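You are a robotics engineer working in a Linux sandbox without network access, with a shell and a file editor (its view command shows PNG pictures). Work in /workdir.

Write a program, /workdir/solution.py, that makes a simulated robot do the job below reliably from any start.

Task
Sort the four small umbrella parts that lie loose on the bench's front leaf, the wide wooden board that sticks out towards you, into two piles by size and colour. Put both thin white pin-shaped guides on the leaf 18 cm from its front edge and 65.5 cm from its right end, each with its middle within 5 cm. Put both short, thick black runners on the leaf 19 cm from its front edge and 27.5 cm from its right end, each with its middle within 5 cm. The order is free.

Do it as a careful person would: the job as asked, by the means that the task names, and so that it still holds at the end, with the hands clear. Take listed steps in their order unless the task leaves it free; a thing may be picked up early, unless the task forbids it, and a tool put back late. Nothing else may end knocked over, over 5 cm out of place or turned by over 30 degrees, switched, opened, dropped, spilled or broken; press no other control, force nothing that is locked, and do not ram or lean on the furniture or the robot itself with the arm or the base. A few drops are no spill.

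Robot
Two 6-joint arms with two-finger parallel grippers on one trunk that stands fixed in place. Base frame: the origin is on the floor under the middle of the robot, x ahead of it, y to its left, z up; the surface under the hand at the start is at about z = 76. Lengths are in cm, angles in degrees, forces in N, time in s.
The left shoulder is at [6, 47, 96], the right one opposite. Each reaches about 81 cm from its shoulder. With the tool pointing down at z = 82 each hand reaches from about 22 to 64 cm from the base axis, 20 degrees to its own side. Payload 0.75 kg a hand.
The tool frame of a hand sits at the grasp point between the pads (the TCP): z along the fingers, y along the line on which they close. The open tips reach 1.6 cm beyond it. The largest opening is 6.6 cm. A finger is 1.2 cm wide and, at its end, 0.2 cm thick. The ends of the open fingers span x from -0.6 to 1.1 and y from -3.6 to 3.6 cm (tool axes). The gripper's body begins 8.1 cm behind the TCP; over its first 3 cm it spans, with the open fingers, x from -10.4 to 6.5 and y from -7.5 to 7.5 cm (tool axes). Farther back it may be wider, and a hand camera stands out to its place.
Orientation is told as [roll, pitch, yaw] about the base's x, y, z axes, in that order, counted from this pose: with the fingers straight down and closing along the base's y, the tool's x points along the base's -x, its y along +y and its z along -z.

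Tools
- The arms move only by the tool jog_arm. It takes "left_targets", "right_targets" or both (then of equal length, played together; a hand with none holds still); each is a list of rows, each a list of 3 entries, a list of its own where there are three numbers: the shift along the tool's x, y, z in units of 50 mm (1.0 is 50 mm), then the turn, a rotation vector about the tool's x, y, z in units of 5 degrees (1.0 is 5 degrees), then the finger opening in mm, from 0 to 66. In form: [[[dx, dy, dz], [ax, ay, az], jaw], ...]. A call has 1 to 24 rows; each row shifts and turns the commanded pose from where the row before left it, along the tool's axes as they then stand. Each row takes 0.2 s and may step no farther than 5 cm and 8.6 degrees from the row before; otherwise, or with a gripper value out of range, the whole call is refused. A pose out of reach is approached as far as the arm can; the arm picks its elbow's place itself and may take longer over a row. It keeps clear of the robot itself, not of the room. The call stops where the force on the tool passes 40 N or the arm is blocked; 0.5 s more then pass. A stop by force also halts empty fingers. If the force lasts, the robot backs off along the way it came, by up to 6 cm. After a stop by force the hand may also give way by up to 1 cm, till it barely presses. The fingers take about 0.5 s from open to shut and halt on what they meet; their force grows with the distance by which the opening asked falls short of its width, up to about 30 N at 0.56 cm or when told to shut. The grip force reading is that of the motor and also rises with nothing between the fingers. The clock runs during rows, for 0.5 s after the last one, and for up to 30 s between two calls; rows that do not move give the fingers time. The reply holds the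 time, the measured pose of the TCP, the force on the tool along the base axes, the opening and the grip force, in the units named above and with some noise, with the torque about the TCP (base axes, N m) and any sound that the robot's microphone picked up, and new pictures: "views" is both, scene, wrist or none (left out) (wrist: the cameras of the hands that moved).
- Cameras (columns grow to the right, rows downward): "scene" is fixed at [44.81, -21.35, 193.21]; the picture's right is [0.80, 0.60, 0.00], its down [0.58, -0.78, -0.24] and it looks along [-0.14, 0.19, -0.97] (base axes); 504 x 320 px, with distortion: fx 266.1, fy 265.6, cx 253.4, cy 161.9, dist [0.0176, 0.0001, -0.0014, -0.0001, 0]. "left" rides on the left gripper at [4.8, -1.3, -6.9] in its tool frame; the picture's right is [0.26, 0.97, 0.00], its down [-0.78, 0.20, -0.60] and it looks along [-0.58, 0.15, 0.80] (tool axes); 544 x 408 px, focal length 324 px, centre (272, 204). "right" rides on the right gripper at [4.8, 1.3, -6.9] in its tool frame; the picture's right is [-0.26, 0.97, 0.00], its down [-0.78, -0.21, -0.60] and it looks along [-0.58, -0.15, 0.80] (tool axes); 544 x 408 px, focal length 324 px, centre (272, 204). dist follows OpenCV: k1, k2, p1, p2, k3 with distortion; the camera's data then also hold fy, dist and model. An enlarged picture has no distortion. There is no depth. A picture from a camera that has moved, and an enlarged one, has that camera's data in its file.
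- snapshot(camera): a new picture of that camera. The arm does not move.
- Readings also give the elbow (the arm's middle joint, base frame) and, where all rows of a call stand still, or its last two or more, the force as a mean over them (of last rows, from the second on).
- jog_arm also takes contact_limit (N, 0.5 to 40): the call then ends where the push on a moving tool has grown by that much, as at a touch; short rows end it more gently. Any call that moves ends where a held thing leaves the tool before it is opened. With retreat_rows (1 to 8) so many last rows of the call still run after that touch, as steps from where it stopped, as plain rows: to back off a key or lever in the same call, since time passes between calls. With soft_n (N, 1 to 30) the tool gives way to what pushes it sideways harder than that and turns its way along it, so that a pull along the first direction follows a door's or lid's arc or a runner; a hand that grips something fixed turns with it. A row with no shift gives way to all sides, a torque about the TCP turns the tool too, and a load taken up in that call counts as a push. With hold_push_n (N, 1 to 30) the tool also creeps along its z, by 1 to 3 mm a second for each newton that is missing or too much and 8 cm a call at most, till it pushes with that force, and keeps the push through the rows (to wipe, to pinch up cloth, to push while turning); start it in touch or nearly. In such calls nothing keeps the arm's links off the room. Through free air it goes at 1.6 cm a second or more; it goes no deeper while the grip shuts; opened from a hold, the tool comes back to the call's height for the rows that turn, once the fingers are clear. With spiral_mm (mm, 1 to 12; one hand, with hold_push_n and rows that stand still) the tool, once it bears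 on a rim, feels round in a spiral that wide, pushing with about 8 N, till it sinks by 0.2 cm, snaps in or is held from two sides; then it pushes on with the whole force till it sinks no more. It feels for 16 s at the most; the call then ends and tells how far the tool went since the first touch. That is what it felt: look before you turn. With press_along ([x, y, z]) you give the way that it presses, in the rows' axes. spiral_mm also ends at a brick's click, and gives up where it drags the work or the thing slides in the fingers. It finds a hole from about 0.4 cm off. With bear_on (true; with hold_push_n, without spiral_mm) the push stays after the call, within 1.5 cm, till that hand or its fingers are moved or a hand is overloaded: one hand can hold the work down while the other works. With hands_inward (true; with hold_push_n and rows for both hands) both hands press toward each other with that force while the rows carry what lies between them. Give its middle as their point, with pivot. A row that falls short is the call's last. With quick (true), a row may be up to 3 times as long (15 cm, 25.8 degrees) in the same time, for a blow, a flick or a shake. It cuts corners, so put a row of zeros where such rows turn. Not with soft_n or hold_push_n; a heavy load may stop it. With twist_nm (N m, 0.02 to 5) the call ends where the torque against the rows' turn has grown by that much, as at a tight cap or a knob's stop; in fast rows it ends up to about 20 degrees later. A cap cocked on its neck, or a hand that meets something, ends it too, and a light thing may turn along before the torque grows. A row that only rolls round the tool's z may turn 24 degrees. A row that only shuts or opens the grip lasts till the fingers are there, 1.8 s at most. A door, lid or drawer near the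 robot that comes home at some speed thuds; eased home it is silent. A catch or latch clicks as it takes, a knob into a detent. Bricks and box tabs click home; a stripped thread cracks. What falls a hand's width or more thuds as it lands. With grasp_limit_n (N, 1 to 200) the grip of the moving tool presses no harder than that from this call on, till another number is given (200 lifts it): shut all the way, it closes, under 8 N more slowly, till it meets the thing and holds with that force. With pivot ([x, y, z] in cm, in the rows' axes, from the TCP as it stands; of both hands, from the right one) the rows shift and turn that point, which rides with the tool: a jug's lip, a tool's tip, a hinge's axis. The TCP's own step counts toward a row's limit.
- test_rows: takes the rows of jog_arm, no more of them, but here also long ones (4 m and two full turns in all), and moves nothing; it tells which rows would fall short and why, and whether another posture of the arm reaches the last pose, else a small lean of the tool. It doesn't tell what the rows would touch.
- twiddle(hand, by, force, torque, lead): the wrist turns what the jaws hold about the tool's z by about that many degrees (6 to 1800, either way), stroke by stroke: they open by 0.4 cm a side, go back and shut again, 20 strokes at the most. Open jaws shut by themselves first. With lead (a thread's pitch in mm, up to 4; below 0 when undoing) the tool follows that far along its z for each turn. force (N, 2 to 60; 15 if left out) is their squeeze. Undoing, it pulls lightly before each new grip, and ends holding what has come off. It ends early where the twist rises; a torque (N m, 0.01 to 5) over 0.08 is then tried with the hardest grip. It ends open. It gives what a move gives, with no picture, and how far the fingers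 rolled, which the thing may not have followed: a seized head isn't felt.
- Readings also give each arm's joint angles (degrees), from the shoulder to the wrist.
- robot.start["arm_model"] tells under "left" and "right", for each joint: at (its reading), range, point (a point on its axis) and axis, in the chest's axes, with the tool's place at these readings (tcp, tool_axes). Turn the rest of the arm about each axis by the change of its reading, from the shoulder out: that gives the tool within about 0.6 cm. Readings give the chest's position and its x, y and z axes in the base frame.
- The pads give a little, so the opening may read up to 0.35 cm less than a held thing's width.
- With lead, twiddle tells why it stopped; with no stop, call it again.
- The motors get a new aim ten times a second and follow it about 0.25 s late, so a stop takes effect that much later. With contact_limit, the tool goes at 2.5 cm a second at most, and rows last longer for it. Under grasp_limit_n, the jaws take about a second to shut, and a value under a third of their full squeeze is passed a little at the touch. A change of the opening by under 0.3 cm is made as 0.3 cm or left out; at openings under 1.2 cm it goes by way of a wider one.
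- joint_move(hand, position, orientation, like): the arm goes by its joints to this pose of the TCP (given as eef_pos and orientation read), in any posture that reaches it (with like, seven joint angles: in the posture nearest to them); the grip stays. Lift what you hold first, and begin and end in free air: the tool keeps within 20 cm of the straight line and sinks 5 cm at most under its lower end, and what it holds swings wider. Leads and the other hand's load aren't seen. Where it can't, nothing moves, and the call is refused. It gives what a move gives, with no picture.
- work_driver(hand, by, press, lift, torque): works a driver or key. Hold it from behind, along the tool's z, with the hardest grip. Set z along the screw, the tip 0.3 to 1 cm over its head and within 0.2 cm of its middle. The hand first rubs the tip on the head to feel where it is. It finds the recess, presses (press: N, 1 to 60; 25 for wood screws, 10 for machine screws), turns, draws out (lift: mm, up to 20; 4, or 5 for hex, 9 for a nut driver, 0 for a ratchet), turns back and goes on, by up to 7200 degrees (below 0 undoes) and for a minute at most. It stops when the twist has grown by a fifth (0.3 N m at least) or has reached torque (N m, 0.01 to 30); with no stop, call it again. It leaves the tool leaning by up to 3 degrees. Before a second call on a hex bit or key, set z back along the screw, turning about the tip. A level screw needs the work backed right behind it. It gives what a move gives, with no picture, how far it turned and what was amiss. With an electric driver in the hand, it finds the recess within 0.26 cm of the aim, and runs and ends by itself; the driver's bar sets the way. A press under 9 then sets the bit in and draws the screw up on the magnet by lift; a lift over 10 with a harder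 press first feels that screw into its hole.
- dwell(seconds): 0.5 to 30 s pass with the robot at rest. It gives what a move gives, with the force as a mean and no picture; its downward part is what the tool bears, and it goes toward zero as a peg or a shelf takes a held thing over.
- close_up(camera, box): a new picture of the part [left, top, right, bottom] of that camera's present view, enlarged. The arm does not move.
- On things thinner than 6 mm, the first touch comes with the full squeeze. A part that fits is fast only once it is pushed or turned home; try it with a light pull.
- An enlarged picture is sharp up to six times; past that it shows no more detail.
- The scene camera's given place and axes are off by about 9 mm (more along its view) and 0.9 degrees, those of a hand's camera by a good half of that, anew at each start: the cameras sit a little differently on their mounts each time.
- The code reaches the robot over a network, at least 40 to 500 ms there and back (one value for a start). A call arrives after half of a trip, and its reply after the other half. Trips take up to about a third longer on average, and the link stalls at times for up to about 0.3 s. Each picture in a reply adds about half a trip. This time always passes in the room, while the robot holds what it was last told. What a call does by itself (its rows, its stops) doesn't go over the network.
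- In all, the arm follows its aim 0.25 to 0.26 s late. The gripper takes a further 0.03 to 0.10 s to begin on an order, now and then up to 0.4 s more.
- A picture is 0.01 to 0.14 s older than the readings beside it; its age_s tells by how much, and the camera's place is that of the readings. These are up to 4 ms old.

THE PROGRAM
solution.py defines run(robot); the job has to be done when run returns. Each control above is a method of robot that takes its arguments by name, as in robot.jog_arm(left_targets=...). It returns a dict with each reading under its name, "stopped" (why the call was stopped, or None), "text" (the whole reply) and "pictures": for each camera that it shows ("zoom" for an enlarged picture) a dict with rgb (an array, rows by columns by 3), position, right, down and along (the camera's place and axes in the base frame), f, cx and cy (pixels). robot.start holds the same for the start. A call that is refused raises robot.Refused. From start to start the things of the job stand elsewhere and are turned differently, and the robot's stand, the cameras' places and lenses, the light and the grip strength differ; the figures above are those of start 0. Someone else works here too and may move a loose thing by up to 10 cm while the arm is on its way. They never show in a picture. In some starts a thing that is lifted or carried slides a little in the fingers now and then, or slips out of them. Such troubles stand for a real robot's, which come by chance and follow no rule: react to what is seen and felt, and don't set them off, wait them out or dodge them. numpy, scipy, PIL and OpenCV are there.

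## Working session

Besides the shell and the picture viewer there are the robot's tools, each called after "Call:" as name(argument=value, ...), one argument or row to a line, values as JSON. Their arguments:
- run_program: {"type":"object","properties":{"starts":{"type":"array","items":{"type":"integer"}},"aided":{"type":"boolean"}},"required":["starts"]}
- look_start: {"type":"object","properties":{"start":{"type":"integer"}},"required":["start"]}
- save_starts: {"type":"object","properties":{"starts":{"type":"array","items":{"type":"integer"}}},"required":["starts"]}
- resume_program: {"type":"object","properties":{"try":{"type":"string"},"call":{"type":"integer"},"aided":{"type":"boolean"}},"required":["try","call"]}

Start 0 reads:
time_s: 0.0
left_eef_pos: [33.97, 9.95, 102.63]
left_orientation: [0.6, 0.4, 0.0]
left_force: [-0.4, -0.1, 0.4]
left_moment: [-0.02, 0.0, 0.01]
left_opening: 6.6
left_finger_force: 0.0
left_joint angles: [53.0, 21.8, 0.0, 66.3, 0.0, 92.6, 52.9]
left_elbow: [16.11, 33.7, 121.58]
right_eef_pos: [37.16, -19.01, 97.32]
right_orientation: [-0.6, 0.6, 0.1]
right_force: [0.1, 0.6, -0.2]
right_moment: [0.0, -0.01, -0.03]
right_opening: 6.6
right_finger_force: 0.0
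right_joint angles: [41.9, 13.7, 0.0, 88.7, 0.0, 78.5, 41.8]
right_elbow: [15.6, -38.4, 123.71]
chest position: [0.01, -0.01, 96.01]
chest axes: [[1.0, -0.0002, 0.0], [0.0002, 1.0, 0.0], [0.0, 0.0, 1.0]]
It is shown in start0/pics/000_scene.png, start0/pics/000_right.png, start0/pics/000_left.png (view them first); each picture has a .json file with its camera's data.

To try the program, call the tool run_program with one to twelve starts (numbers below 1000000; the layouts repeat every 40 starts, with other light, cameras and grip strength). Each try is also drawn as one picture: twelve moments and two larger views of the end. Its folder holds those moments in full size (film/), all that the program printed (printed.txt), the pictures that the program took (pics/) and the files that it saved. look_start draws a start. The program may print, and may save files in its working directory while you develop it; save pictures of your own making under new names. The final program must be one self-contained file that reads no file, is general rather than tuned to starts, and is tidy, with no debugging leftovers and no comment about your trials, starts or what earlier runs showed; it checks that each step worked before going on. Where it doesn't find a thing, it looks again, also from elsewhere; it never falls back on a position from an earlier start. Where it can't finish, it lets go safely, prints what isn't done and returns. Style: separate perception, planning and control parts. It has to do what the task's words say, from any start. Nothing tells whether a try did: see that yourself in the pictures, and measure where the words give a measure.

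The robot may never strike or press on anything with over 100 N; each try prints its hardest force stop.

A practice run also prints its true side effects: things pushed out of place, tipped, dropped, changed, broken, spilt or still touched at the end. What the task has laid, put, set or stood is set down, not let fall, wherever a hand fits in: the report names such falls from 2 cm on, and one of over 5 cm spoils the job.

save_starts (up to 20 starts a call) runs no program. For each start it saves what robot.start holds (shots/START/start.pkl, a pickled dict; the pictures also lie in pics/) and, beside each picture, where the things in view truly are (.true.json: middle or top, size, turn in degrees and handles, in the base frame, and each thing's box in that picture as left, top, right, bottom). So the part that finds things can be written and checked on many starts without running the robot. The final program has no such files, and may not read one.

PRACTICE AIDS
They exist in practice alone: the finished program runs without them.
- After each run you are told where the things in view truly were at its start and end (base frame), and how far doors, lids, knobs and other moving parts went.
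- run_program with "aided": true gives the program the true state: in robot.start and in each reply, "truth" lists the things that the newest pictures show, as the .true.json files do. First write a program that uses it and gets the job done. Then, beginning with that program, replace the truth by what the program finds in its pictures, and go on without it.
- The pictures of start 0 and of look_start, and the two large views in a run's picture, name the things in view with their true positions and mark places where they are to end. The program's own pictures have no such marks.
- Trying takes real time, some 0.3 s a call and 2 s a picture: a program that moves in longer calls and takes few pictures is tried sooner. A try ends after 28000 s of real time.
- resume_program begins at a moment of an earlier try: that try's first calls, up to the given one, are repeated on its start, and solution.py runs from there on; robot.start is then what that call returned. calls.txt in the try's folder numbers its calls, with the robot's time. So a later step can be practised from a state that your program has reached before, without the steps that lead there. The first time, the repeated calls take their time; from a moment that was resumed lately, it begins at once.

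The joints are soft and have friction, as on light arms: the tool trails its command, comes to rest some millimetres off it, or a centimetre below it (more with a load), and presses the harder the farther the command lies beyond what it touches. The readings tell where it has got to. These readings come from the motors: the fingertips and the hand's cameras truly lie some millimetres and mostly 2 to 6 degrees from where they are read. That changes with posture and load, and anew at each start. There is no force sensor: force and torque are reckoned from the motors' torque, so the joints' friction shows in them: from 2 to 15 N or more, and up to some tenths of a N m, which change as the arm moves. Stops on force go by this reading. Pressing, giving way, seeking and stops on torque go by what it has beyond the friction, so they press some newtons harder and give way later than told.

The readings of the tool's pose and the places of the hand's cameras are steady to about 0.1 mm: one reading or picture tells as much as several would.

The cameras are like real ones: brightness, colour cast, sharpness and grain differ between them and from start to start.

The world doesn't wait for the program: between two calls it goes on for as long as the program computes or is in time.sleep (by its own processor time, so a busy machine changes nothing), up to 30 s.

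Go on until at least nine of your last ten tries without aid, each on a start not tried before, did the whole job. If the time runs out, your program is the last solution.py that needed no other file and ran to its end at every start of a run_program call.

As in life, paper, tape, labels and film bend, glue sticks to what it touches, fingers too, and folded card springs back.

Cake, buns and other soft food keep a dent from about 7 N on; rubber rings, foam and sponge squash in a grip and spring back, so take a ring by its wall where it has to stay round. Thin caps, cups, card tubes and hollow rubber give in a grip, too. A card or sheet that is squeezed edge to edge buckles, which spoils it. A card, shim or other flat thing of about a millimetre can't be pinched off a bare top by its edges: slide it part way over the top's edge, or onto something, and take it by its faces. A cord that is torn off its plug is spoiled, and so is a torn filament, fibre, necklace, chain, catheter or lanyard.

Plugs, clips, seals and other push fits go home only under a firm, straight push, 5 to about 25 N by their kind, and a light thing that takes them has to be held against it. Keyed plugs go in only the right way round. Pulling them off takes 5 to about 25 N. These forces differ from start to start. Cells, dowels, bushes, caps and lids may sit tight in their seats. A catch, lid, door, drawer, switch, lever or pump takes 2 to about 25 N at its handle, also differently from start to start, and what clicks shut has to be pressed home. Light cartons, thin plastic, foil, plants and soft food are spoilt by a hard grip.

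```bash
cd /workdir; ls -laR . | head -50; for f in start0/pics/*.json; do echo $f; cat $f; echo; done; nproc; free -g; python3 -c "import cv2, numpy, scipy; print(cv2.__version__, numpy.__version__, scipy.__version__)"; pip list 2>/dev/null
```

```text
.:
total 16
drwxr-xr-x  4 agent agent 4096 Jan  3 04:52 .
drwxr-xr-x 22 root  root  4096 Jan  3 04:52 ..
drwxr-xr-x  2 agent agent 4096 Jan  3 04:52 pics
drwxr-xr-x  3 agent agent 4096 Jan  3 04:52 start0

./pics:
total 8
drwxr-xr-x 2 agent agent 4096 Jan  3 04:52 .
drwxr-xr-x 4 agent agent 4096 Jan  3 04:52 ..

./start0:
total 12
drwxr-xr-x 3 agent agent 4096 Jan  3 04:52 .
drwxr-xr-x 4 agent agent 4096 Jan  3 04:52 ..
drwxr-xr-x 2 agent agent 4096 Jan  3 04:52 pics

./start0/pics:
total 904
drwxr-xr-x 2 agent agent   4096 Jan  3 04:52 .
drwxr-xr-x 3 agent agent   4096 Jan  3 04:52 ..
-rw-r--r-- 1 agent agent    193 Jan  1  1970 000_left.json
-rw-r--r-- 1 agent agent 301850 Jan  1  1970 000_left.png
-rw-r--r-- 1 agent agent    198 Jan  1  1970 000_right.json
-rw-r--r-- 1 agent agent 328197 Jan  1  1970 000_right.png
-rw-r--r-- 1 agent agent    275 Jan  1  1970 000_scene.json
-rw-r--r-- 1 agent agent 266297 Jan  1  1970 000_scene.png
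start0/pics/000_left.json
{"position": [29.22, 8.76, 109.62], "right": [-0.2554, 0.9668, 0.0136], "down": [0.7802, 0.1978, 0.5934], "along": [0.571, 0.1622, -0.8048], "f": 323.8, "cx": 272.0, "cy": 204.0, "age_s": 0.04}
start0/pics/000_right.json
{"position": [32.45, -17.57, 104.37], "right": [0.2547, 0.967, -0.0116], "down": [0.7828, -0.1991, 0.5895], "along": [0.5677, -0.1593, -0.8077], "f": 323.8, "cx": 272.0, "cy": 204.0, "age_s": 0.026}
start0/pics/000_scene.json
{"position": [44.81, -21.35, 193.21], "right": [0.8023, 0.5969, 0.0], "down": [0.5795, -0.7788, -0.2401], "along": [-0.1433, 0.1926, -0.9708], "f": 266.1, "cx": 253.4, "cy": 161.9, "fy": 265.6, "dist": [0.0176, 0.0001, -0.0014, -0.0001, 0], "model": "radial", "age_s": 0.069}
2
               total        used        free      shared  buff/cache   available
Mem:               3           0           3           0           0           3
Swap:              0           0           0
4.12.0 2.3.5 1.16.1
```

View /workdir/start0/pics/000_scene.png

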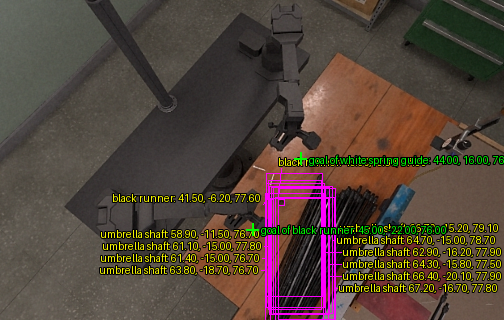

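View /workdir/start0/pics/000_right.png

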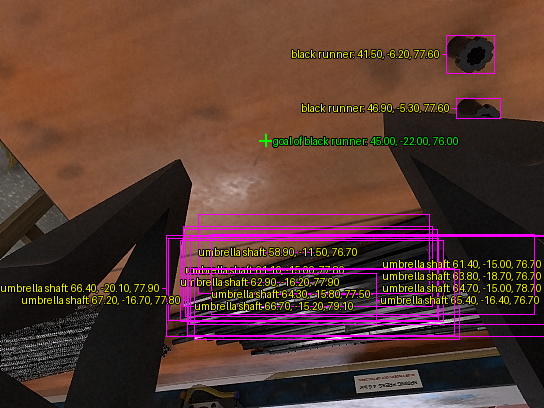

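View /workdir/start0/pics/000_left.png

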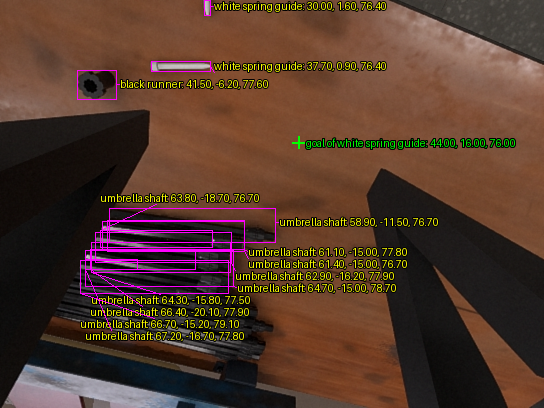

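Call:
save_starts(
  starts=[0,1,2,3,4,5,6,7,8,9,10,11,12,13,14,15,16,17,18,19],
)

```text
shots/0: start.pkl, pics/000_scene.true.json, pics/000_right.true.json, pics/000_left.true.json
shots/1: start.pkl, pics/000_scene.true.json, pics/000_right.true.json, pics/000_left.true.json
shots/2: start.pkl, pics/000_scene.true.json, pics/000_right.true.json, pics/000_left.true.json
shots/3: start.pkl, pics/000_scene.true.json, pics/000_right.true.json, pics/000_left.true.json
shots/4: start.pkl, pics/000_scene.true.json, pics/000_right.true.json, pics/000_left.true.json
shots/5: start.pkl, pics/000_scene.true.json, pics/000_right.true.json, pics/000_left.true.json
shots/6: start.pkl, pics/000_scene.true.json, pics/000_right.true.json, pics/000_left.true.json
shots/7: start.pkl, pics/000_scene.true.json, pics/000_right.true.json, pics/000_left.true.json
shots/8: start.pkl, pics/000_scene.true.json, pics/000_right.true.json, pics/000_left.true.json
shots/9: start.pkl, pics/000_scene.true.json, pics/000_right.true.json, pics/000_left.true.json
shots/10: start.pkl, pics/000_scene.true.json, pics/000_right.true.json, pics/000_left.true.json
shots/11: start.pkl, pics/000_scene.true.json, pics/000_right.true.json, pics/000_left.true.json
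shots/12: start.pkl, pics/000_scene.true.json, pics/000_right.true.json, pics/000_left.true.json
shots/13: start.pkl, pics/000_scene.true.json, pics/000_right.true.json, pics/000_left.true.json
shots/14: start.pkl, pics/000_scene.true.json, pics/000_right.true.json, pics/000_left.true.json
shots/15: start.pkl, pics/000_scene.true.json, pics/000_right.true.json, pics/000_left.true.json
shots/16: start.pkl, pics/000_scene.true.json, pics/000_right.true.json, pics/000_left.true.json
shots/17: start.pkl, pics/000_scene.true.json, pics/000_right.true.json, pics/000_left.true.json
shots/18: start.pkl, pics/000_scene.true.json, pics/000_right.true.json, pics/000_left.true.json
shots/19: start.pkl, pics/000_scene.true.json, pics/000_right.true.json, pics/000_left.true.json
```

Call:
look_start(
  start=1,
)

```text
time_s: 0.0
left_eef_pos: [32.01, 15.29, 104.4]
left_orientation: [0.6, 0.5, -0.1]
left_force: [0.0, 0.6, -0.4]
left_moment: [0.02, 0.03, 0.01]
left_opening: 6.59
left_finger_force: 0.1
left_joint angles: [50.7, 10.4, 0.0, 79.7, 0.0, 90.7, 50.6]
left_elbow: [13.2, 38.28, 124.4]
right_eef_pos: [38.92, -15.31, 96.69]
right_orientation: [-0.5, 0.4, 0.0]
right_force: [-0.1, -0.2, 0.1]
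right_moment: [-0.05, 0.05, -0.02]
right_opening: 6.59
right_finger_force: 0.0
right_joint angles: [43.9, 21.2, 0.0, 78.8, -0.1, 80.8, 43.9]
right_elbow: [17.81, -35.61, 121.8]
chest position: [-0.01, 0.0, 96.01]
chest axes: [[1.0, 0.0, 0.0], [0.0, 1.0, 0.0], [0.0, 0.0, 1.0]]
pictures: runs/002_start1/pics/000_scene.png, runs/002_start1/pics/000_right.png, runs/002_start1/pics/000_left.png
```

```bash
cd /workdir; ls shots/0 shots/0/pics; cat shots/0/pics/000_scene.true.json; echo; cat shots/0/pics/000_left.true.json; python3 -c "
import pickle
d=pickle.load(open('shots/0/start.pkl','rb'))
for k,v in d.items():
    if k=='pictures':
        for c,p in v.items(): print(c,{a:(b if a!='rgb' else b.shape) for a,b in p.items()})
    else: print(k,':',v)
"
```

```text
shots/0:
pics
start.pkl

shots/0/pics:
000_left.json
000_left.png
000_left.true.json
000_right.json
000_right.png
000_right.true.json
000_scene.json
000_scene.png
000_scene.true.json
{"time_s": 0.0, "things": [{"name": "white spring guide", "centre": [37.7, 0.9, 76.4], "size": [5.6, 0.8, 0.8], "yaw": 109.0, "tilt": 0, "foot_top_z": [76.0, 76.8]}, {"name": "bench front leaf", "top": [40.0, 13.0, 76.0], "size": [116.0, 25.0], "yaw": -90.0}, {"name": "black runner", "centre": [46.9, -5.3, 77.6], "size": [2.1, 2.0, 3.2], "yaw": -142.0, "tilt": 0, "foot_top_z": [76.0, 79.2], "box": [278, 199, 284, 205]}, {"name": "white spring guide", "centre": [30.0, 1.6, 76.4], "size": [5.6, 0.8, 0.8], "yaw": 17.0, "tilt": 0, "foot_top_z": [76.0, 76.8]}, {"name": "black runner", "centre": [41.5, -6.2, 77.6], "size": [2.1, 2.0, 3.2], "yaw": 179.0, "tilt": 0, "foot_top_z": [76.0, 79.2], "box": [267, 193, 273, 199]}, {"name": "umbrella shaft", "centre": [61.1, -15.0, 77.8], "size": [56.0, 1.8, 1.8], "yaw": -78.0, "tilt": 123, "foot_top_z":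 [76.2, 79.3], "box": [268, 180, 321, 309]}, {"name": "umbrella shaft", "centre": [58.9, -11.5, 76.7], "size": [56.0, 1.8, 1.8], "yaw": -80.0, "tilt": 23, "foot_top_z": [75.3, 78.1], "box": [266, 173, 322, 296]}, {"name": "umbrella shaft", "centre": [61.4, -15.0, 76.7], "size": [56.0, 1.8, 1.8], "yaw": -81.0, "tilt": 123, "foot_top_z": [75.2, 78.2], "box": [266, 183, 324, 307]}, {"name": "umbrella shaft", "centre": [62.9, -16.2, 77.9], "size": [56.0, 1.8, 1.8], "yaw": -80.0, "tilt": 78, "foot_top_z": [76.3, 79.4], "box": [269, 186, 325, 314]}, {"name": "umbrella shaft", "centre": [63.8, -18.7, 76.7], "size": [56.0, 1.8, 1.8], "yaw": -80.0, "tilt": 48, "foot_top_z": [75.2, 78.2], "box": [265, 193, 323, 320]}, {"name": "umbrella shaft", "centre": [64.7, -15.0, 78.7], "size": [56.0, 1.8, 1.8], "yaw": -81.0, "tilt": 9, "foot_top_z": [76.3, 81.2], "box": [273, 186, 332, 313]}, {"name": "umbrella shaft", "centre": [64.3, -15.8, 77.5], "size": [56.0, 1.8, 1.8], "yaw": -80.0, "tilt": 37, "foot_top_z": [75.2, 79.8], "box": [271, 187, 329, 314]}, {"name": "umbrella shaft", "centre": [66.4, -20.1, 77.9], "size": [56.0, 1.8, 1.8], "yaw": -81.0, "tilt": 92, "foot_top_z": [76.3, 79.4], "box": [270, 198, 328, 324]}, {"name": "umbrella shaft", "centre": [66.7, -15.2, 79.1], "size": [56.0, 1.8, 1.8], "yaw": -80.0, "tilt": 5, "foot_top_z": [77.4, 80.7], "box": [278, 188, 335, 319]}, {"name": "umbrella shaft", "centre": [65.4, -16.4, 76.7], "size": [56.0, 1.8, 1.8], "yaw": -80.0, "tilt": 157, "foot_top_z": [75.3, 78.1]}, {"name": "umbrella shaft", "centre": [67.2, -16.7, 77.8], "size": [56.0, 1.8, 1.8], "yaw": -81.0, "tilt": 111, "foot_top_z": [76.3, 79.3], "box": [275, 197, 334, 321]}]}
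{"time_s": 0.0, "things": [{"name": "white spring guide", "centre": [37.7, 0.9, 76.4], "size": [5.6, 0.8, 0.8], "yaw": 109.0, "tilt": 0, "foot_top_z": [76.0, 76.8], "box": [151, 61, 210, 71]}, {"name": "bench front leaf", "top": [40.0, 13.0, 76.0], "size": [116.0, 25.0], "yaw": -90.0}, {"name": "black runner", "centre": [46.9, -5.3, 77.6], "size": [2.1, 2.0, 3.2], "yaw": -142.0, "tilt": 0, "foot_top_z": [76.0, 79.2]}, {"name": "white spring guide", "centre": [30.0, 1.6, 76.4], "size": [5.6, 0.8, 0.8], "yaw": 17.0, "tilt": 0, "foot_top_z": [76.0, 76.8], "box": [204, 0, 210, 15]}, {"name": "black runner", "centre": [41.5, -6.2, 77.6], "size": [2.1, 2.0, 3.2], "yaw": 179.0, "tilt": 0, "foot_top_z": [76.0, 79.2], "box": [77, 70, 116, 99]}, {"name": "umbrella shaft", "centre": [61.1, -15.0, 77.8], "size": [56.0, 1.8, 1.8], "yaw": -78.0, "tilt": 123, "foot_top_z": [76.2, 79.3], "box": [102, 221, 244, 249]}, {"name": "umbrella shaft", "centre": [58.9, -11.5, 76.7], "size": [56.0, 1.8, 1.8], "yaw": -80.0, "tilt": 23, "foot_top_z": [75.3, 78.1], "box": [109, 208, 275, 242]}, {"name": "umbrella shaft", "centre": [61.4, -15.0, 76.7], "size": [56.0, 1.8, 1.8], "yaw": -81.0, "tilt": 123, "foot_top_z": [75.2, 78.2], "box": [107, 220, 244, 251]}, {"name": "umbrella shaft", "centre": [62.9, -16.2, 77.9], "size": [56.0, 1.8, 1.8], "yaw": -80.0, "tilt": 78, "foot_top_z": [76.3, 79.4], "box": [95, 232, 231, 262]}, {"name": "umbrella shaft", "centre": [63.8, -18.7, 76.7], "size": [56.0, 1.8, 1.8], "yaw": -80.0, "tilt": 48, "foot_top_z": [75.2, 78.2], "box": [100, 230, 212, 247]}, {"name": "umbrella shaft", "centre": [64.7, -15.0, 78.7], "size": [56.0, 1.8, 1.8], "yaw": -81.0, "tilt": 9, "foot_top_z": [76.3, 81.2], "box": [85, 250, 233, 286]}, {"name": "umbrella shaft", "centre": [64.3, -15.8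, 77.5], "size": [56.0, 1.8, 1.8], "yaw": -80.0, "tilt": 37, "foot_top_z": [75.2, 79.8], "box": [91, 242, 230, 272]}, {"name": "umbrella shaft", "centre": [66.4, -20.1, 77.9], "size": [56.0, 1.8, 1.8], "yaw": -81.0, "tilt": 92, "foot_top_z": [76.3, 79.4], "box": [90, 249, 195, 269]}, {"name": "umbrella shaft", "centre": [66.7, -15.2, 79.1], "size": [56.0, 1.8, 1.8], "yaw": -80.0, "tilt": 5, "foot_top_z": [77.4, 80.7], "box": [80, 260, 228, 293]}, {"name": "umbrella shaft", "centre": [65.4, -16.4, 76.7], "size": [56.0, 1.8, 1.8], "yaw": -80.0, "tilt": 157, "foot_top_z": [75.3, 78.1]}, {"name": "umbrella shaft", "centre": [67.2, -16.7, 77.8], "size": [56.0, 1.8, 1.8], "yaw": -81.0, "tilt": 111, "foot_top_z": [76.3, 79.3], "box": [85, 259, 137, 269]}]}stopped : None
text : time_s: 0.0
left_eef_pos: [33.97, 9.95, 102.63]
left_orientation: [0.6, 0.4, 0.0]
left_force: [-0.4, -0.1, 0.4]
left_moment: [-0.02, 0.0, 0.01]
left_opening: 6.6
left_finger_force: 0.0
left_joint angles: [53.0, 21.8, 0.0, 66.3, 0.0, 92.6, 52.9]
left_elbow: [16.11, 33.7, 121.58]
right_eef_pos: [37.16, -19.01, 97.32]
right_orientation: [-0.6, 0.6, 0.1]
right_force: [0.1, 0.6, -0.2]
right_moment: [0.0, -0.01, -0.03]
right_opening: 6.6
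right_finger_force: 0.0
right_joint angles: [41.9, 13.7, 0.0, 88.7, 0.0, 78.5, 41.8]
right_elbow: [15.6, -38.4, 123.71]
chest position: [0.01, -0.01, 96.01]
chest axes: [[1.0, -0.0002, 0.0], [0.0002, 1.0, 0.0], [0.0, 0.0, 1.0]]
time_s : 0.0
left_eef_pos : [33.97, 9.95, 102.63]
left_orientation : [0.6, 0.4, 0.0]
left_force : [-0.4, -0.1, 0.4]
left_moment : [-0.02, 0.0, 0.01]
left_opening : 6.6
left_finger_force : 0.0
left_joint angles : [53.0, 21.8, 0.0, 66.3, 0.0, 92.6, 52.9]
left_elbow : [16.11, 33.7, 121.58]
right_eef_pos : [37.16, -19.01, 97.32]
right_orientation : [-0.6, 0.6, 0.1]
right_force : [0.1, 0.6, -0.2]
right_moment : [0.0, -0.01, -0.03]
right_opening : 6.6
right_finger_force : 0.0
right_joint angles : [41.9, 13.7, 0.0, 88.7, 0.0, 78.5, 41.8]
right_elbow : [15.6, -38.4, 123.71]
chest position : [0.01, -0.01, 96.01]
chest axes : [[1.0, -0.0002, 0.0], [0.0002, 1.0, 0.0], [0.0, 0.0, 1.0]]
scene {'position': array([ 44.81, -21.35, 193.21]), 'right': array([0.8023, 0.5969, 0.    ]), 'down': array([ 0.5795, -0.7788, -0.2401]), 'along': array([-0.1433,  0.1926, -0.9708]), 'f': 266.1, 'cx': 253.4, 'cy': 161.9, 'fy': 265.6, 'dist': array([ 0.0176,  0.0001, -0.0014, -0.0001,  0.    ]), 'model': 'radial', 'age_s': 0.069, 'rgb': (320, 504, 3)}
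right {'position': array([ 32.45, -17.57, 104.37]), 'right': array([ 0.2547,  0.967 , -0.0116]), 'down': array([ 0.7828, -0.1991,  0.5895]), 'along': array([ 0.5677, -0.1593, -0.8077]), 'f': 323.8, 'cx': 272.0, 'cy': 204.0, 'age_s': 0.026, 'rgb': (408, 544, 3)}
left {'position': array([ 29.22,   8.76, 109.62]), 'right': array([-0.2554,  0.9668,  0.0136]), 'down': array([0.7802, 0.1978, 0.5934]), 'along': array([ 0.571 ,  0.1622, -0.8048]), 'f': 323.8, 'cx': 272.0, 'cy': 204.0, 'age_s': 0.04, 'rgb': (408, 544, 3)}
arm_model : {'left': {'at': [52.96, 21.83, 0.0, 66.31, -0.04, 92.61, 52.91], 'range': [[-175.0, 175.0], [-104.0, 70.0], [0.0, 0.0], [2.0, 178.0], [-175.0, 175.0], [-105.0, 126.0], [-175.0, 175.0]], 'point': [[6.0, 47.0, -4.8], [6.0, 47.0, 0.0], [6.0, 47.0, 0.0], [16.05, 33.68, 25.63], [28.09, 17.73, 26.28], [34.11, 9.75, 26.61], [34.04, 9.87, 16.13]], 'axis': [[0.0, 0.0, -1.0], [0.7982, 0.6024, 0.0], [0.0, 0.0, 0.0], [0.7982, 0.6024, 0.0], [-0.6021, 0.7978, -0.0324], [0.7982, 0.6024, 0.0007], [0.0073, -0.0109, 0.9999]], 'slides': [False, False, False, False, False, False, False], 'tcp': [33.97, 9.97, 6.63], 'tool_axes': [[-1.0, 0.0, 0.0065], [0.0001, 0.9999, 0.0109], [-0.0065, 0.0109, -0.9999]]}, 'right': {'at': [41.92, 13.73, 0.0, 88.68, 0.01, 78.48, 41.78], 'range': [[-175.0, 175.0], [-104.0, 70.0], [0.0, 0.0], [2.0, 178.0], [-175.0, 175.0], [-105.0, 126.0], [-175.0, 175.0]], 'point': [[6.0, -47.0, -4.81], [6.0, -47.0, 0.0], [6.0, -47.0, 0.0], [15.6, -38.38, 27.73], [30.14, -25.33, 23.43], [37.4, -18.8, 21.28], [37.28, -18.91, 10.81]], 'axis': [[0.0, 0.0, 1.0], [-0.6681, 0.7441, 0.0], [0.0, 0.0, 0.0], [-0.6681, 0.7441, 0.0], [0.7267, 0.6525, -0.2149], [-0.6681, 0.7441, 0.0002], [-0.0117, -0.0102, -0.9999]], 'slides': [False, False, False, False, False, False,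 False], 'tcp': [37.18, -19.01, 1.31], 'tool_axes': [[-0.9999, -0.0016, 0.011], [-0.0017, 0.9999, -0.0102], [-0.011, -0.0102, -0.9999]]}}
```

View /workdir/runs/002_start1/pics/000_scene.png

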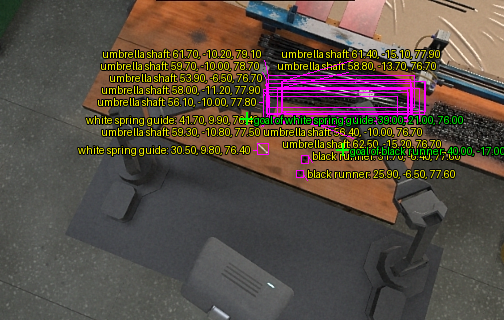

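```bash
cd /workdir; mkdir -p dev; cat > dev/tab.py <<'E'
import json,pickle,glob,numpy as np,sys
from PIL import Image
S=sorted(int(p.split('/')[1]) for p in glob.glob('shots/*/start.pkl'))
for s in S:
    d=pickle.load(open(f'shots/{s}/start.pkl','rb'))
    th=json.load(open(f'shots/{s}/pics/000_scene.true.json'))['things']
    print(s,'L',d['left_eef_pos'],'R',d['right_eef_pos'],'cam',d['pictures']['scene']['position'],d['pictures']['scene']['along'],d['pictures']['scene']['f'],d['pictures']['scene']['rgb'].shape, d['pictures']['left']['f'], d['pictures']['left']['rgb'].shape,d['pictures']['left'].get('dist'), d['chest position'])
    for t in th:
        if t['name']!='umbrella shaft': print('    ',{k:v for k,v in t.items() if k!='foot_top_z'})
    sh=[t['centre'] for t in th if t['name']=='umbrella shaft']
    print('     shafts',len(sh), np.min(sh,0) if sh else None)
E
python3 dev/tab.py
python3 - <<'E'
import pickle,numpy as np
from PIL import Image
for k in range(0,20,6):
    W=Image.new('RGB',(1600,1560))
    for i,s in enumerate(range(k,min(k+6,20))):
        d=pickle.load(open(f'/workdir/shots/{s}/start.pkl','rb'))
        im=Image.fromarray(d['pictures']['scene']['rgb'])
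        im=im.resize((800,int(800*im.height/im.width)),Image.LANCZOS)
        W.paste(im,((i%2)*800,(i//2)*520))
    W.save(f'/workdir/dev/sc{k}.png')
E
```

```text
0 L [33.97, 9.95, 102.63] R [37.16, -19.01, 97.32] cam [ 44.81 -21.35 193.21] [-0.1433  0.1926 -0.9708] 266.1 (320, 504, 3) 323.8 (408, 544, 3) None [0.01, -0.01, 96.01]
     {'name': 'white spring guide', 'centre': [37.7, 0.9, 76.4], 'size': [5.6, 0.8, 0.8], 'yaw': 109.0, 'tilt': 0}
     {'name': 'bench front leaf', 'top': [40.0, 13.0, 76.0], 'size': [116.0, 25.0], 'yaw': -90.0}
     {'name': 'black runner', 'centre': [46.9, -5.3, 77.6], 'size': [2.1, 2.0, 3.2], 'yaw': -142.0, 'tilt': 0, 'box': [278, 199, 284, 205]}
     {'name': 'white spring guide', 'centre': [30.0, 1.6, 76.4], 'size': [5.6, 0.8, 0.8], 'yaw': 17.0, 'tilt': 0}
     {'name': 'black runner', 'centre': [41.5, -6.2, 77.6], 'size': [2.1, 2.0, 3.2], 'yaw': 179.0, 'tilt': 0, 'box': [267, 193, 273, 199]}
     shafts 11 [ 58.9 -20.1  76.7]
1 L [32.01, 15.29, 104.4] R [38.92, -15.31, 96.69] cam [-13.83  -1.66 229.16] [ 0.2381  0.0891 -0.9672] 426.3 (320, 504, 3) 323.8 (408, 544, 3) None [-0.01, 0.0, 96.01]
     {'name': 'white spring guide', 'centre': [41.7, 9.9, 76.4], 'size': [5.6, 0.8, 0.8], 'yaw': 107.0, 'tilt': 0, 'box': [265, 121, 280, 123]}
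     {'name': 'bench front leaf', 'top': [35.0, 18.0, 76.0], 'size': [116.0, 25.0], 'yaw': -90.0}
     {'name': 'black runner', 'centre': [31.7, -6.4, 77.6], 'size': [2.1, 2.0, 3.2], 'yaw': 1.0, 'tilt': 0, 'box': [301, 155, 308, 163]}
     {'name': 'white spring guide', 'centre': [30.5, 9.8, 76.4], 'size': [5.6, 0.8, 0.8], 'yaw': 64.0, 'tilt': 0, 'box': [257, 143, 268, 154]}
     {'name': 'black runner', 'centre': [25.9, -6.5, 77.6], 'size': [2.1, 2.0, 3.2], 'yaw': 57.0, 'tilt': 0, 'box': [296, 170, 303, 177]}
     shafts 11 [ 53.9 -15.2  76.7]
2 L [32.98, 12.97, 101.31] R [32.48, -14.08, 101.63] cam [ 68.6   21.55 193.36] [-0.3599 -0.0534 -0.9315] 400.9 (320, 504, 3) 323.8 (408, 544, 3) None [-0.0, -0.0, 95.99]
     {'name': 'white spring guide', 'centre': [43.2, 6.3, 76.4], 'size': [5.6, 0.8, 0.8], 'yaw': -125.0, 'tilt': 0, 'box': [210, 216, 224, 230]}
     {'name': 'bench front leaf', 'top': [40.0, 18.0, 76.0], 'size': [116.0, 25.0], 'yaw': -90.0}
     {'name': 'black runner', 'centre': [49.3, -5.6, 77.6], 'size': [2.1, 2.0, 3.2], 'yaw': -125.0, 'tilt': 0, 'box': [166, 230, 176, 240]}
     {'name': 'white spring guide', 'centre': [35.5, 3.9, 76.4], 'size': [5.6, 0.8, 0.8], 'yaw': -105.0, 'tilt': 0, 'box': [205, 192, 222, 201]}
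     {'name': 'black runner', 'centre': [41.2, -3.4, 77.6], 'size': [2.1, 2.0, 3.2], 'yaw': 125.0, 'tilt': 0, 'box': [180, 205, 189, 214]}
     shafts 11 [ 58.9 -15.1  76.7]
3 L [36.98, 19.53, 97.31] R [32.6, -13.84, 104.27] cam [ 10.94   9.57 199.43] [ 0.1171  0.0045 -0.9931] 373.3 (320, 504, 3) 323.8 (408, 544, 3) None [-0.01, 0.01, 96.01]
     {'name': 'white spring guide', 'centre': [40.4, 5.6, 76.4], 'size': [5.6, 0.8, 0.8], 'yaw': 64.0, 'tilt': 0, 'box': [264, 114, 278, 122]}
     {'name': 'bench front leaf', 'top': [35.0, 18.0, 76.0], 'size': [116.0, 25.0], 'yaw': -90.0}
     {'name': 'black runner', 'centre': [36.9, -1.1, 77.6], 'size': [2.1, 2.0, 3.2], 'yaw': 78.0, 'tilt': 0, 'box': [287, 122, 295, 131]}
     {'name': 'white spring guide', 'centre': [32.8, 6.1, 76.4], 'size': [5.6, 0.8, 0.8], 'yaw': 134.0, 'tilt': 0, 'box': [262, 133, 275, 145]}
     {'name': 'black runner', 'centre': [26.5, -2.3, 77.6], 'size': [2.1, 2.0, 3.2], 'yaw': -88.0, 'tilt': 0, 'box': [291, 155, 298, 162]}
     shafts 11 [ 53.9 -15.1  76.7]
4 L [34.77, 6.51, 102.29] R [40.89, -19.65, 97.27] cam [ 65.43  33.92 192.31] [-0.3222 -0.2091 -0.9233] 413.6 (320, 504, 3) 323.8 (408, 544, 3) None [0.01, -0.01, 96.01]
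     {'name': 'white spring guide', 'centre': [48.5, 1.2, 76.4], 'size': [5.6, 0.8, 0.8], 'yaw': 13.0, 'tilt': 0, 'box': [191, 201, 201, 219]}
     {'name': 'bench front leaf', 'top': [40.0, 13.0, 76.0], 'size': [116.0, 25.0], 'yaw': -90.0}
     {'name': 'black runner', 'centre': [36.8, -13.5, 77.6], 'size': [2.1, 2.0, 3.2], 'yaw': 117.0, 'tilt': 0, 'box': [174, 147, 182, 157]}
     {'name': 'white spring guide', 'centre': [32.0, 0.8, 76.4], 'size': [5.6, 0.8, 0.8], 'yaw': 93.0, 'tilt': 0, 'box': [219, 160, 235, 170]}
     {'name': 'black runner', 'centre': [32.8, -13.7, 77.6], 'size': [2.1, 2.0, 3.2], 'yaw': 6.0, 'tilt': 0, 'box': [182, 136, 190, 147]}
     shafts 11 [ 58.9 -20.1  76.7]
5 L [32.56, 14.06, 103.92] R [39.73, -12.86, 96.88] cam [ 58.54   9.09 233.68] [-0.0863  0.0429 -0.9953] 426.3 (320, 504, 3) 323.8 (408, 544, 3) None [0.01, 0.01, 96.01]
     {'name': 'white spring guide', 'centre': [48.9, 6.5, 76.4], 'size': [5.6, 0.8, 0.8], 'yaw': 116.0, 'tilt': 0, 'box': [228, 175, 239, 187]}
     {'name': 'bench front leaf', 'top': [45.0, 18.0, 76.0], 'size': [116.0, 25.0], 'yaw': -90.0}
     {'name': 'black runner', 'centre': [49.7, -0.9, 77.6], 'size': [2.1, 2.0, 3.2], 'yaw': -172.0, 'tilt': 0, 'box': [213, 188, 220, 194]}
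     {'name': 'white spring guide', 'centre': [41.0, 8.0, 76.4], 'size': [5.6, 0.8, 0.8], 'yaw': -44.0, 'tilt': 0, 'box': [226, 152, 232, 167]}
     {'name': 'black runner', 'centre': [32.8, -3.6, 77.6], 'size': [2.1, 2.0, 3.2], 'yaw': -131.0, 'tilt': 0, 'box': [186, 149, 194, 156]}
     shafts 11 [ 63.9 -15.1  76.7]
6 L [32.23, 14.71, 102.65] R [40.01, -20.3, 99.99] cam [ 62.51  43.84 190.64] [-0.2498 -0.2633 -0.9318] 362.0 (320, 504, 3) 323.8 (408, 544, 3) None [-0.01, 0.0, 96.02]
     {'name': 'white spring guide', 'centre': [37.1, 6.7, 76.4], 'size': [5.6, 0.8, 0.8], 'yaw': 97.0, 'tilt': 0, 'box': [221, 156, 234, 168]}
     {'name': 'bench front leaf', 'top': [40.0, 13.0, 76.0], 'size': [116.0, 25.0], 'yaw': -90.0}
     {'name': 'black runner', 'centre': [49.4, -13.5, 77.6], 'size': [2.1, 2.0, 3.2], 'yaw': -153.0, 'tilt': 0, 'box': [156, 138, 165, 147]}
     {'name': 'white spring guide', 'centre': [31.8, 4.7, 76.4], 'size': [5.6, 0.8, 0.8], 'yaw': 138.0, 'tilt': 0, 'box': [227, 147, 244, 150]}
     {'name': 'black runner', 'centre': [36.3, -9.6, 77.6], 'size': [2.1, 2.0, 3.2], 'yaw': 140.0, 'tilt': 0, 'box': [194, 122, 201, 132]}
     shafts 11 [ 58.9 -20.1  76.7]
7 L [33.85, 10.37, 99.21] R [32.16, -14.85, 103.12] cam [ 32.85 -18.35 194.29] [ 0.0288  0.2149 -0.9762] 280.5 (320, 504, 3) 323.8 (408, 544, 3) None [0.0, 0.01, 96.0]
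     {'name': 'white spring guide', 'centre': [46.8, 2.8, 76.4], 'size': [5.6, 0.8, 0.8], 'yaw': 62.0, 'tilt': 0}
     {'name': 'bench front leaf', 'top': [40.0, 13.0, 76.0], 'size': [116.0, 25.0], 'yaw': -90.0}
     {'name': 'black runner', 'centre': [49.2, -4.9, 77.6], 'size': [2.1, 2.0, 3.2], 'yaw': -5.0, 'tilt': 0, 'box': [283, 180, 289, 187]}
     {'name': 'white spring guide', 'centre': [42.3, 5.1, 76.4], 'size': [5.6, 0.8, 0.8], 'yaw': 67.0, 'tilt': 0}
     {'name': 'black runner', 'centre': [41.6, -7.7, 77.6], 'size': [2.1, 2.0, 3.2], 'yaw': 71.0, 'tilt': 0, 'box': [266, 190, 272, 196]}
     shafts 11 [ 58.9 -20.1  76.7]
8 L [35.14, 22.64, 103.14] R [33.79, -10.41, 100.38] cam [ 71.31  20.16 190.61] [-0.4099 -0.0401 -0.9112] 401.5 (320, 504, 3) 323.8 (408, 544, 3) None [-0.01, 0.01, 96.01]
     {'name': 'white spring guide', 'centre': [39.2, 7.1, 76.4], 'size': [5.6, 0.8, 0.8], 'yaw': -3.0, 'tilt': 0, 'box': [223, 205, 228, 225]}
     {'name': 'bench front leaf', 'top': [35.0, 18.0, 76.0], 'size': [116.0, 25.0], 'yaw': -90.0}
     {'name': 'black runner', 'centre': [43.6, 0.2, 77.6], 'size': [2.1, 2.0, 3.2], 'yaw': -10.0, 'tilt': 0, 'box': [194, 221, 203, 230]}
     {'name': 'white spring guide', 'centre': [32.3, 9.1, 76.4], 'size': [5.6, 0.8, 0.8], 'yaw': 97.0, 'tilt': 0, 'box': [225, 192, 244, 195]}
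     {'name': 'black runner', 'centre': [39.1, -3.3, 77.6], 'size': [2.1, 2.0, 3.2], 'yaw': -37.0, 'tilt': 0, 'box': [185, 205, 193, 214]}
     shafts 11 [ 53.9 -15.1  76.7]
9 L [32.43, 14.37, 105.09] R [37.6, -18.21, 97.57] cam [ 60.74  19.9  195.72] [-0.3314 -0.0975 -0.9384] 401.4 (320, 504, 3) 323.8 (408, 544, 3) None [0.01, -0.0, 95.99]
     {'name': 'white spring guide', 'centre': [36.7, 4.0, 76.4], 'size': [5.6, 0.8, 0.8], 'yaw': -89.0, 'tilt': 0, 'box': [215, 211, 233, 217]}
     {'name': 'bench front leaf', 'top': [40.0, 13.0, 76.0], 'size': [116.0, 25.0], 'yaw': -90.0}
     {'name': 'black runner', 'centre': [41.8, -10.9, 77.6], 'size': [2.1, 2.0, 3.2], 'yaw': -98.0, 'tilt': 0, 'box': [166, 209, 175, 219]}
     {'name': 'white spring guide', 'centre': [28.4, 2.9, 76.4], 'size': [5.6, 0.8, 0.8], 'yaw': 99.0, 'tilt': 0, 'box': [220, 184, 237, 189]}
     {'name': 'black runner', 'centre': [33.7, -8.6, 77.6], 'size': [2.1, 2.0, 3.2], 'yaw': -91.0, 'tilt': 0, 'box': [182, 187, 190, 197]}
     shafts 11 [ 58.9 -20.1  76.7]
10 L [32.61, 13.82, 101.86] R [28.13, -6.92, 104.86] cam [ 41.72  14.18 200.42] [ 0.0104  0.0262 -0.9996] 378.4 (320, 504, 3) 323.8 (408, 544, 3) None [0.02, 0.01, 96.02]
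     {'name': 'white spring guide', 'centre': [47.0, 8.2, 76.4], 'size': [5.6, 0.8, 0.8], 'yaw': -97.0, 'tilt': 0, 'box': [274, 148, 291, 151]}
     {'name': 'bench front leaf', 'top': [45.0, 18.0, 76.0], 'size': [116.0, 25.0], 'yaw': -90.0}
     {'name': 'black runner', 'centre': [54.8, -0.8, 77.6], 'size': [2.1, 2.0, 3.2], 'yaw': -143.0, 'tilt': 0, 'box': [307, 121, 315, 129]}
     {'name': 'white spring guide', 'centre': [38.0, 7.8, 76.4], 'size': [5.6, 0.8, 0.8], 'yaw': 138.0, 'tilt': 0, 'box': [278, 171, 291, 184]}
     {'name': 'black runner', 'centre': [35.7, 2.0, 77.6], 'size': [2.1, 2.0, 3.2], 'yaw': -173.0, 'tilt': 0, 'box': [299, 181, 307, 188]}
     shafts 2 [ 63.9 -10.   76.7]
11 L [35.45, 22.18, 98.11] R [33.76, -10.64, 102.62] cam [ 60.19  -5.27 228.61] [-0.1732  0.1062 -0.9791] 426.3 (320, 504, 3) 323.8 (408, 544, 3) None [0.01, -0.0, 96.02]
     {'name': 'white spring guide', 'centre': [39.1, 7.1, 76.4], 'size': [5.6, 0.8, 0.8], 'yaw': -128.0, 'tilt': 0, 'box': [244, 177, 260, 180]}
     {'name': 'bench front leaf', 'top': [35.0, 18.0, 76.0], 'size': [116.0, 25.0], 'yaw': -90.0}
     {'name': 'black runner', 'centre': [42.6, -2.1, 77.6], 'size': [2.1, 2.0, 3.2], 'yaw': -89.0, 'tilt': 0, 'box': [232, 196, 238, 203]}
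     {'name': 'white spring guide', 'centre': [26.9, 8.1, 76.4], 'size': [5.6, 0.8, 0.8], 'yaw': -94.0, 'tilt': 0, 'box': [229, 145, 244, 153]}
     {'name': 'black runner', 'centre': [38.9, -5.9, 77.6], 'size': [2.1, 2.0, 3.2], 'yaw': -53.0, 'tilt': 0, 'box': [216, 192, 224, 200]}
     shafts 11 [ 53.9 -15.1  76.7]
12 L [33.11, 12.52, 100.02] R [32.69, -13.58, 102.72] cam [ 56.45  17.15 197.16] [-0.3051 -0.0722 -0.9496] 401.6 (320, 504, 3) 323.8 (408, 544, 3) None [-0.01, 0.0, 95.99]
     {'name': 'white spring guide', 'centre': [43.0, 2.3, 76.4], 'size': [5.6, 0.8, 0.8], 'yaw': 70.0, 'tilt': 0, 'box': [199, 231, 215, 243]}
     {'name': 'bench front leaf', 'top': [40.0, 13.0, 76.0], 'size': [116.0, 25.0], 'yaw': -90.0}
     {'name': 'black runner', 'centre': [42.9, -10.4, 77.6], 'size': [2.1, 2.0, 3.2], 'yaw': -24.0, 'tilt': 0, 'box': [160, 222, 169, 231]}
     {'name': 'white spring guide', 'centre': [34.2, 3.3, 76.4], 'size': [5.6, 0.8, 0.8], 'yaw': -66.0, 'tilt': 0, 'box': [208, 207, 227, 213]}
     {'name': 'black runner', 'centre': [31.1, -9.7, 77.6], 'size': [2.1, 2.0, 3.2], 'yaw': 133.0, 'tilt': 0, 'box': [173, 185, 182, 194]}
     shafts 11 [ 58.9 -20.1  76.7]
13 L [31.46, 16.31, 105.88] R [37.52, -18.44, 96.78] cam [-15.36  21.97 190.34] [ 0.4331 -0.0106 -0.9013] 426.3 (320, 504, 3) 323.8 (408, 544, 3) None [-0.02, -0.0, 96.02]
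     {'name': 'white spring guide', 'centre': [33.4, 5.3, 76.4], 'size': [5.6, 0.8, 0.8], 'yaw': -45.0, 'tilt': 0, 'box': [294, 171, 307, 184]}
     {'name': 'bench front leaf', 'top': [35.0, 18.0, 76.0], 'size': [116.0, 25.0], 'yaw': -90.0}
     {'name': 'black runner', 'centre': [43.9, -3.5, 77.6], 'size': [2.1, 2.0, 3.2], 'yaw': 132.0, 'tilt': 0, 'box': [324, 137, 333, 148]}
     {'name': 'white spring guide', 'centre': [27.6, 5.4, 76.4], 'size': [5.6, 0.8, 0.8], 'yaw': 74.0, 'tilt': 0, 'box': [293, 193, 312, 199]}
     {'name': 'black runner', 'centre': [37.3, -6.1, 77.6], 'size': [2.1, 2.0, 3.2], 'yaw': -39.0, 'tilt': 0, 'box': [335, 156, 344, 168]}
     shafts 11 [ 53.9 -15.2  76.7]
14 L [27.12, 10.35, 105.85] R [33.84, -10.51, 102.17] cam [ 41.19  34.96 232.91] [-0.0482 -0.1075 -0.993 ] 396.5 (320, 504, 3) 323.8 (408, 544, 3) None [0.0, 0.0, 95.99]
     {'name': 'white spring guide', 'centre': [42.4, 7.2, 76.4], 'size': [5.6, 0.8, 0.8], 'yaw': 4.0, 'tilt': 0}
     {'name': 'bench front leaf', 'top': [35.0, 18.0, 76.0], 'size': [116.0, 25.0], 'yaw': -90.0}
     {'name': 'black runner', 'centre': [45.0, -6.8, 77.6], 'size': [2.1, 2.0, 3.2], 'yaw': -133.0, 'tilt': 0, 'box': [203, 115, 210, 122]}
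     {'name': 'white spring guide', 'centre': [30.3, 6.4, 76.4], 'size': [5.6, 0.8, 0.8], 'yaw': -63.0, 'tilt': 0, 'box': [249, 130, 260, 140]}
     {'name': 'black runner', 'centre': [32.8, -9.2, 77.6], 'size': [2.1, 2.0, 3.2], 'yaw': -144.0, 'tilt': 0, 'box': [229, 98, 236, 105]}
     shafts 11 [ 53.9 -15.1  76.7]
15 L [32.23, 14.66, 101.47] R [34.1, -9.45, 97.49] cam [ 41.21   8.52 233.2 ] [-0.0937  0.0119 -0.9955] 426.3 (320, 504, 3) 323.8 (408, 544, 3) None [-0.01, -0.01, 96.0]
     {'name': 'white spring guide', 'centre': [42.6, 9.7, 76.4], 'size': [5.6, 0.8, 0.8], 'yaw': 152.0, 'tilt': 0, 'box': [259, 202, 266, 217]}
     {'name': 'bench front leaf', 'top': [35.0, 18.0, 76.0], 'size': [116.0, 25.0], 'yaw': -90.0}
     {'name': 'black runner', 'centre': [44.4, -1.5, 77.6], 'size': [2.1, 2.0, 3.2], 'yaw': -13.0, 'tilt': 0, 'box': [229, 215, 236, 221]}
     {'name': 'white spring guide', 'centre': [25.2, 8.0, 76.4], 'size': [5.6, 0.8, 0.8], 'yaw': -53.0, 'tilt': 0, 'box': [247, 157, 258, 168]}
     {'name': 'black runner', 'centre': [36.5, -4.1, 77.6], 'size': [2.1, 2.0, 3.2], 'yaw': -22.0, 'tilt': 0, 'box': [220, 194, 226, 201]}
     shafts 11 [ 53.9 -15.1  76.7]
16 L [28.1, 7.33, 106.76] R [32.92, -12.86, 100.47] cam [ 53.51  -3.78 195.95] [-0.12    0.0932 -0.9884] 339.6 (320, 504, 3) 323.8 (408, 544, 3) None [-0.0, -0.0, 95.99]
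     {'name': 'white spring guide', 'centre': [44.8, 4.9, 76.4], 'size': [5.6, 0.8, 0.8], 'yaw': 68.0, 'tilt': 0, 'box': [249, 176, 264, 182]}
     {'name': 'bench front leaf', 'top': [40.0, 13.0, 76.0], 'size': [116.0, 25.0], 'yaw': -90.0}
     {'name': 'black runner', 'centre': [48.0, -8.9, 77.6], 'size': [2.1, 2.0, 3.2], 'yaw': 95.0, 'tilt': 0, 'box': [226, 206, 233, 213]}
     {'name': 'white spring guide', 'centre': [35.9, 5.8, 76.4], 'size': [5.6, 0.8, 0.8], 'yaw': -89.0, 'tilt': 0, 'box': [237, 151, 250, 162]}
     {'name': 'black runner', 'centre': [41.8, -9.5, 77.6], 'size': [2.1, 2.0, 3.2], 'yaw': 168.0, 'tilt': 0, 'box': [214, 192, 221, 200]}
     shafts 11 [ 58.9 -20.1  76.7]
17 L [26.8, 11.19, 106.54] R [38.73, -23.21, 101.52] cam [ 75.66  23.91 190.21] [-0.4244 -0.1198 -0.8975] 398.1 (320, 504, 3) 323.8 (408, 544, 3) None [-0.01, 0.0, 95.99]
     {'name': 'white spring guide', 'centre': [47.9, 1.2, 76.4], 'size': [5.6, 0.8, 0.8], 'yaw': -132.0, 'tilt': 0, 'box': [201, 221, 211, 238]}
     {'name': 'bench front leaf', 'top': [40.0, 13.0, 76.0], 'size': [116.0, 25.0], 'yaw': -90.0}
     {'name': 'black runner', 'centre': [46.6, -11.4, 77.6], 'size': [2.1, 2.0, 3.2], 'yaw': -170.0, 'tilt': 0, 'box': [161, 207, 170, 217]}
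     {'name': 'white spring guide', 'centre': [29.4, 0.1, 76.4], 'size': [5.6, 0.8, 0.8], 'yaw': -139.0, 'tilt': 0, 'box': [217, 166, 226, 181]}
     {'name': 'black runner', 'centre': [42.4, -10.3, 77.6], 'size': [2.1, 2.0, 3.2], 'yaw': -167.0, 'tilt': 0, 'box': [169, 196, 178, 205]}
     shafts 11 [ 58.9 -20.2  76.7]
18 L [36.47, 20.49, 99.85] R [38.35, -16.66, 97.55] cam [ 44.31  10.07 199.7 ] [-0.1956  0.0492 -0.9794] 328.8 (320, 504, 3) 323.8 (408, 544, 3) None [-0.01, 0.01, 96.0]
     {'name': 'white spring guide', 'centre': [44.3, 6.7, 76.4], 'size': [5.6, 0.8, 0.8], 'yaw': -113.0, 'tilt': 0, 'box': [240, 235, 256, 239]}
     {'name': 'bench front leaf', 'top': [40.0, 18.0, 76.0], 'size': [116.0, 25.0], 'yaw': -90.0}
     {'name': 'black runner', 'centre': [46.9, -2.5, 77.6], 'size': [2.1, 2.0, 3.2], 'yaw': 29.0, 'tilt': 0, 'box': [221, 247, 228, 255]}
     {'name': 'white spring guide', 'centre': [34.4, 6.5, 76.4], 'size': [5.6, 0.8, 0.8], 'yaw': 94.0, 'tilt': 0, 'box': [233, 209, 248, 214]}
     {'name': 'black runner', 'centre': [28.1, -4.2, 77.6], 'size': [2.1, 2.0, 3.2], 'yaw': 76.0, 'tilt': 0, 'box': [205, 197, 212, 204]}
     shafts 11 [ 58.9 -15.2  76.7]
19 L [34.26, 9.1, 103.37] R [36.01, -21.25, 105.19] cam [ 71.08  50.87 223.86] [-0.2447 -0.2561 -0.9352] 426.3 (320, 504, 3) 323.8 (408, 544, 3) None [-0.02, -0.0, 96.0]
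     {'name': 'white spring guide', 'centre': [47.1, 3.8, 76.4], 'size': [5.6, 0.8, 0.8], 'yaw': -70.0, 'tilt': 0, 'box': [204, 168, 219, 176]}
     {'name': 'bench front leaf', 'top': [40.0, 13.0, 76.0], 'size': [116.0, 25.0], 'yaw': -90.0}
     {'name': 'black runner', 'centre': [50.4, -7.3, 77.6], 'size': [2.1, 2.0, 3.2], 'yaw': -6.0, 'tilt': 0, 'box': [180, 151, 187, 159]}
     {'name': 'white spring guide', 'centre': [33.3, 4.6, 76.4], 'size': [5.6, 0.8, 0.8], 'yaw': -43.0, 'tilt': 0, 'box': [233, 147, 249, 150]}
     {'name': 'black runner', 'centre': [42.6, -10.0, 77.6], 'size': [2.1, 2.0, 3.2], 'yaw': 56.0, 'tilt': 0, 'box': [192, 132, 199, 141]}
     shafts 11 [ 58.9 -20.1  76.7]
```

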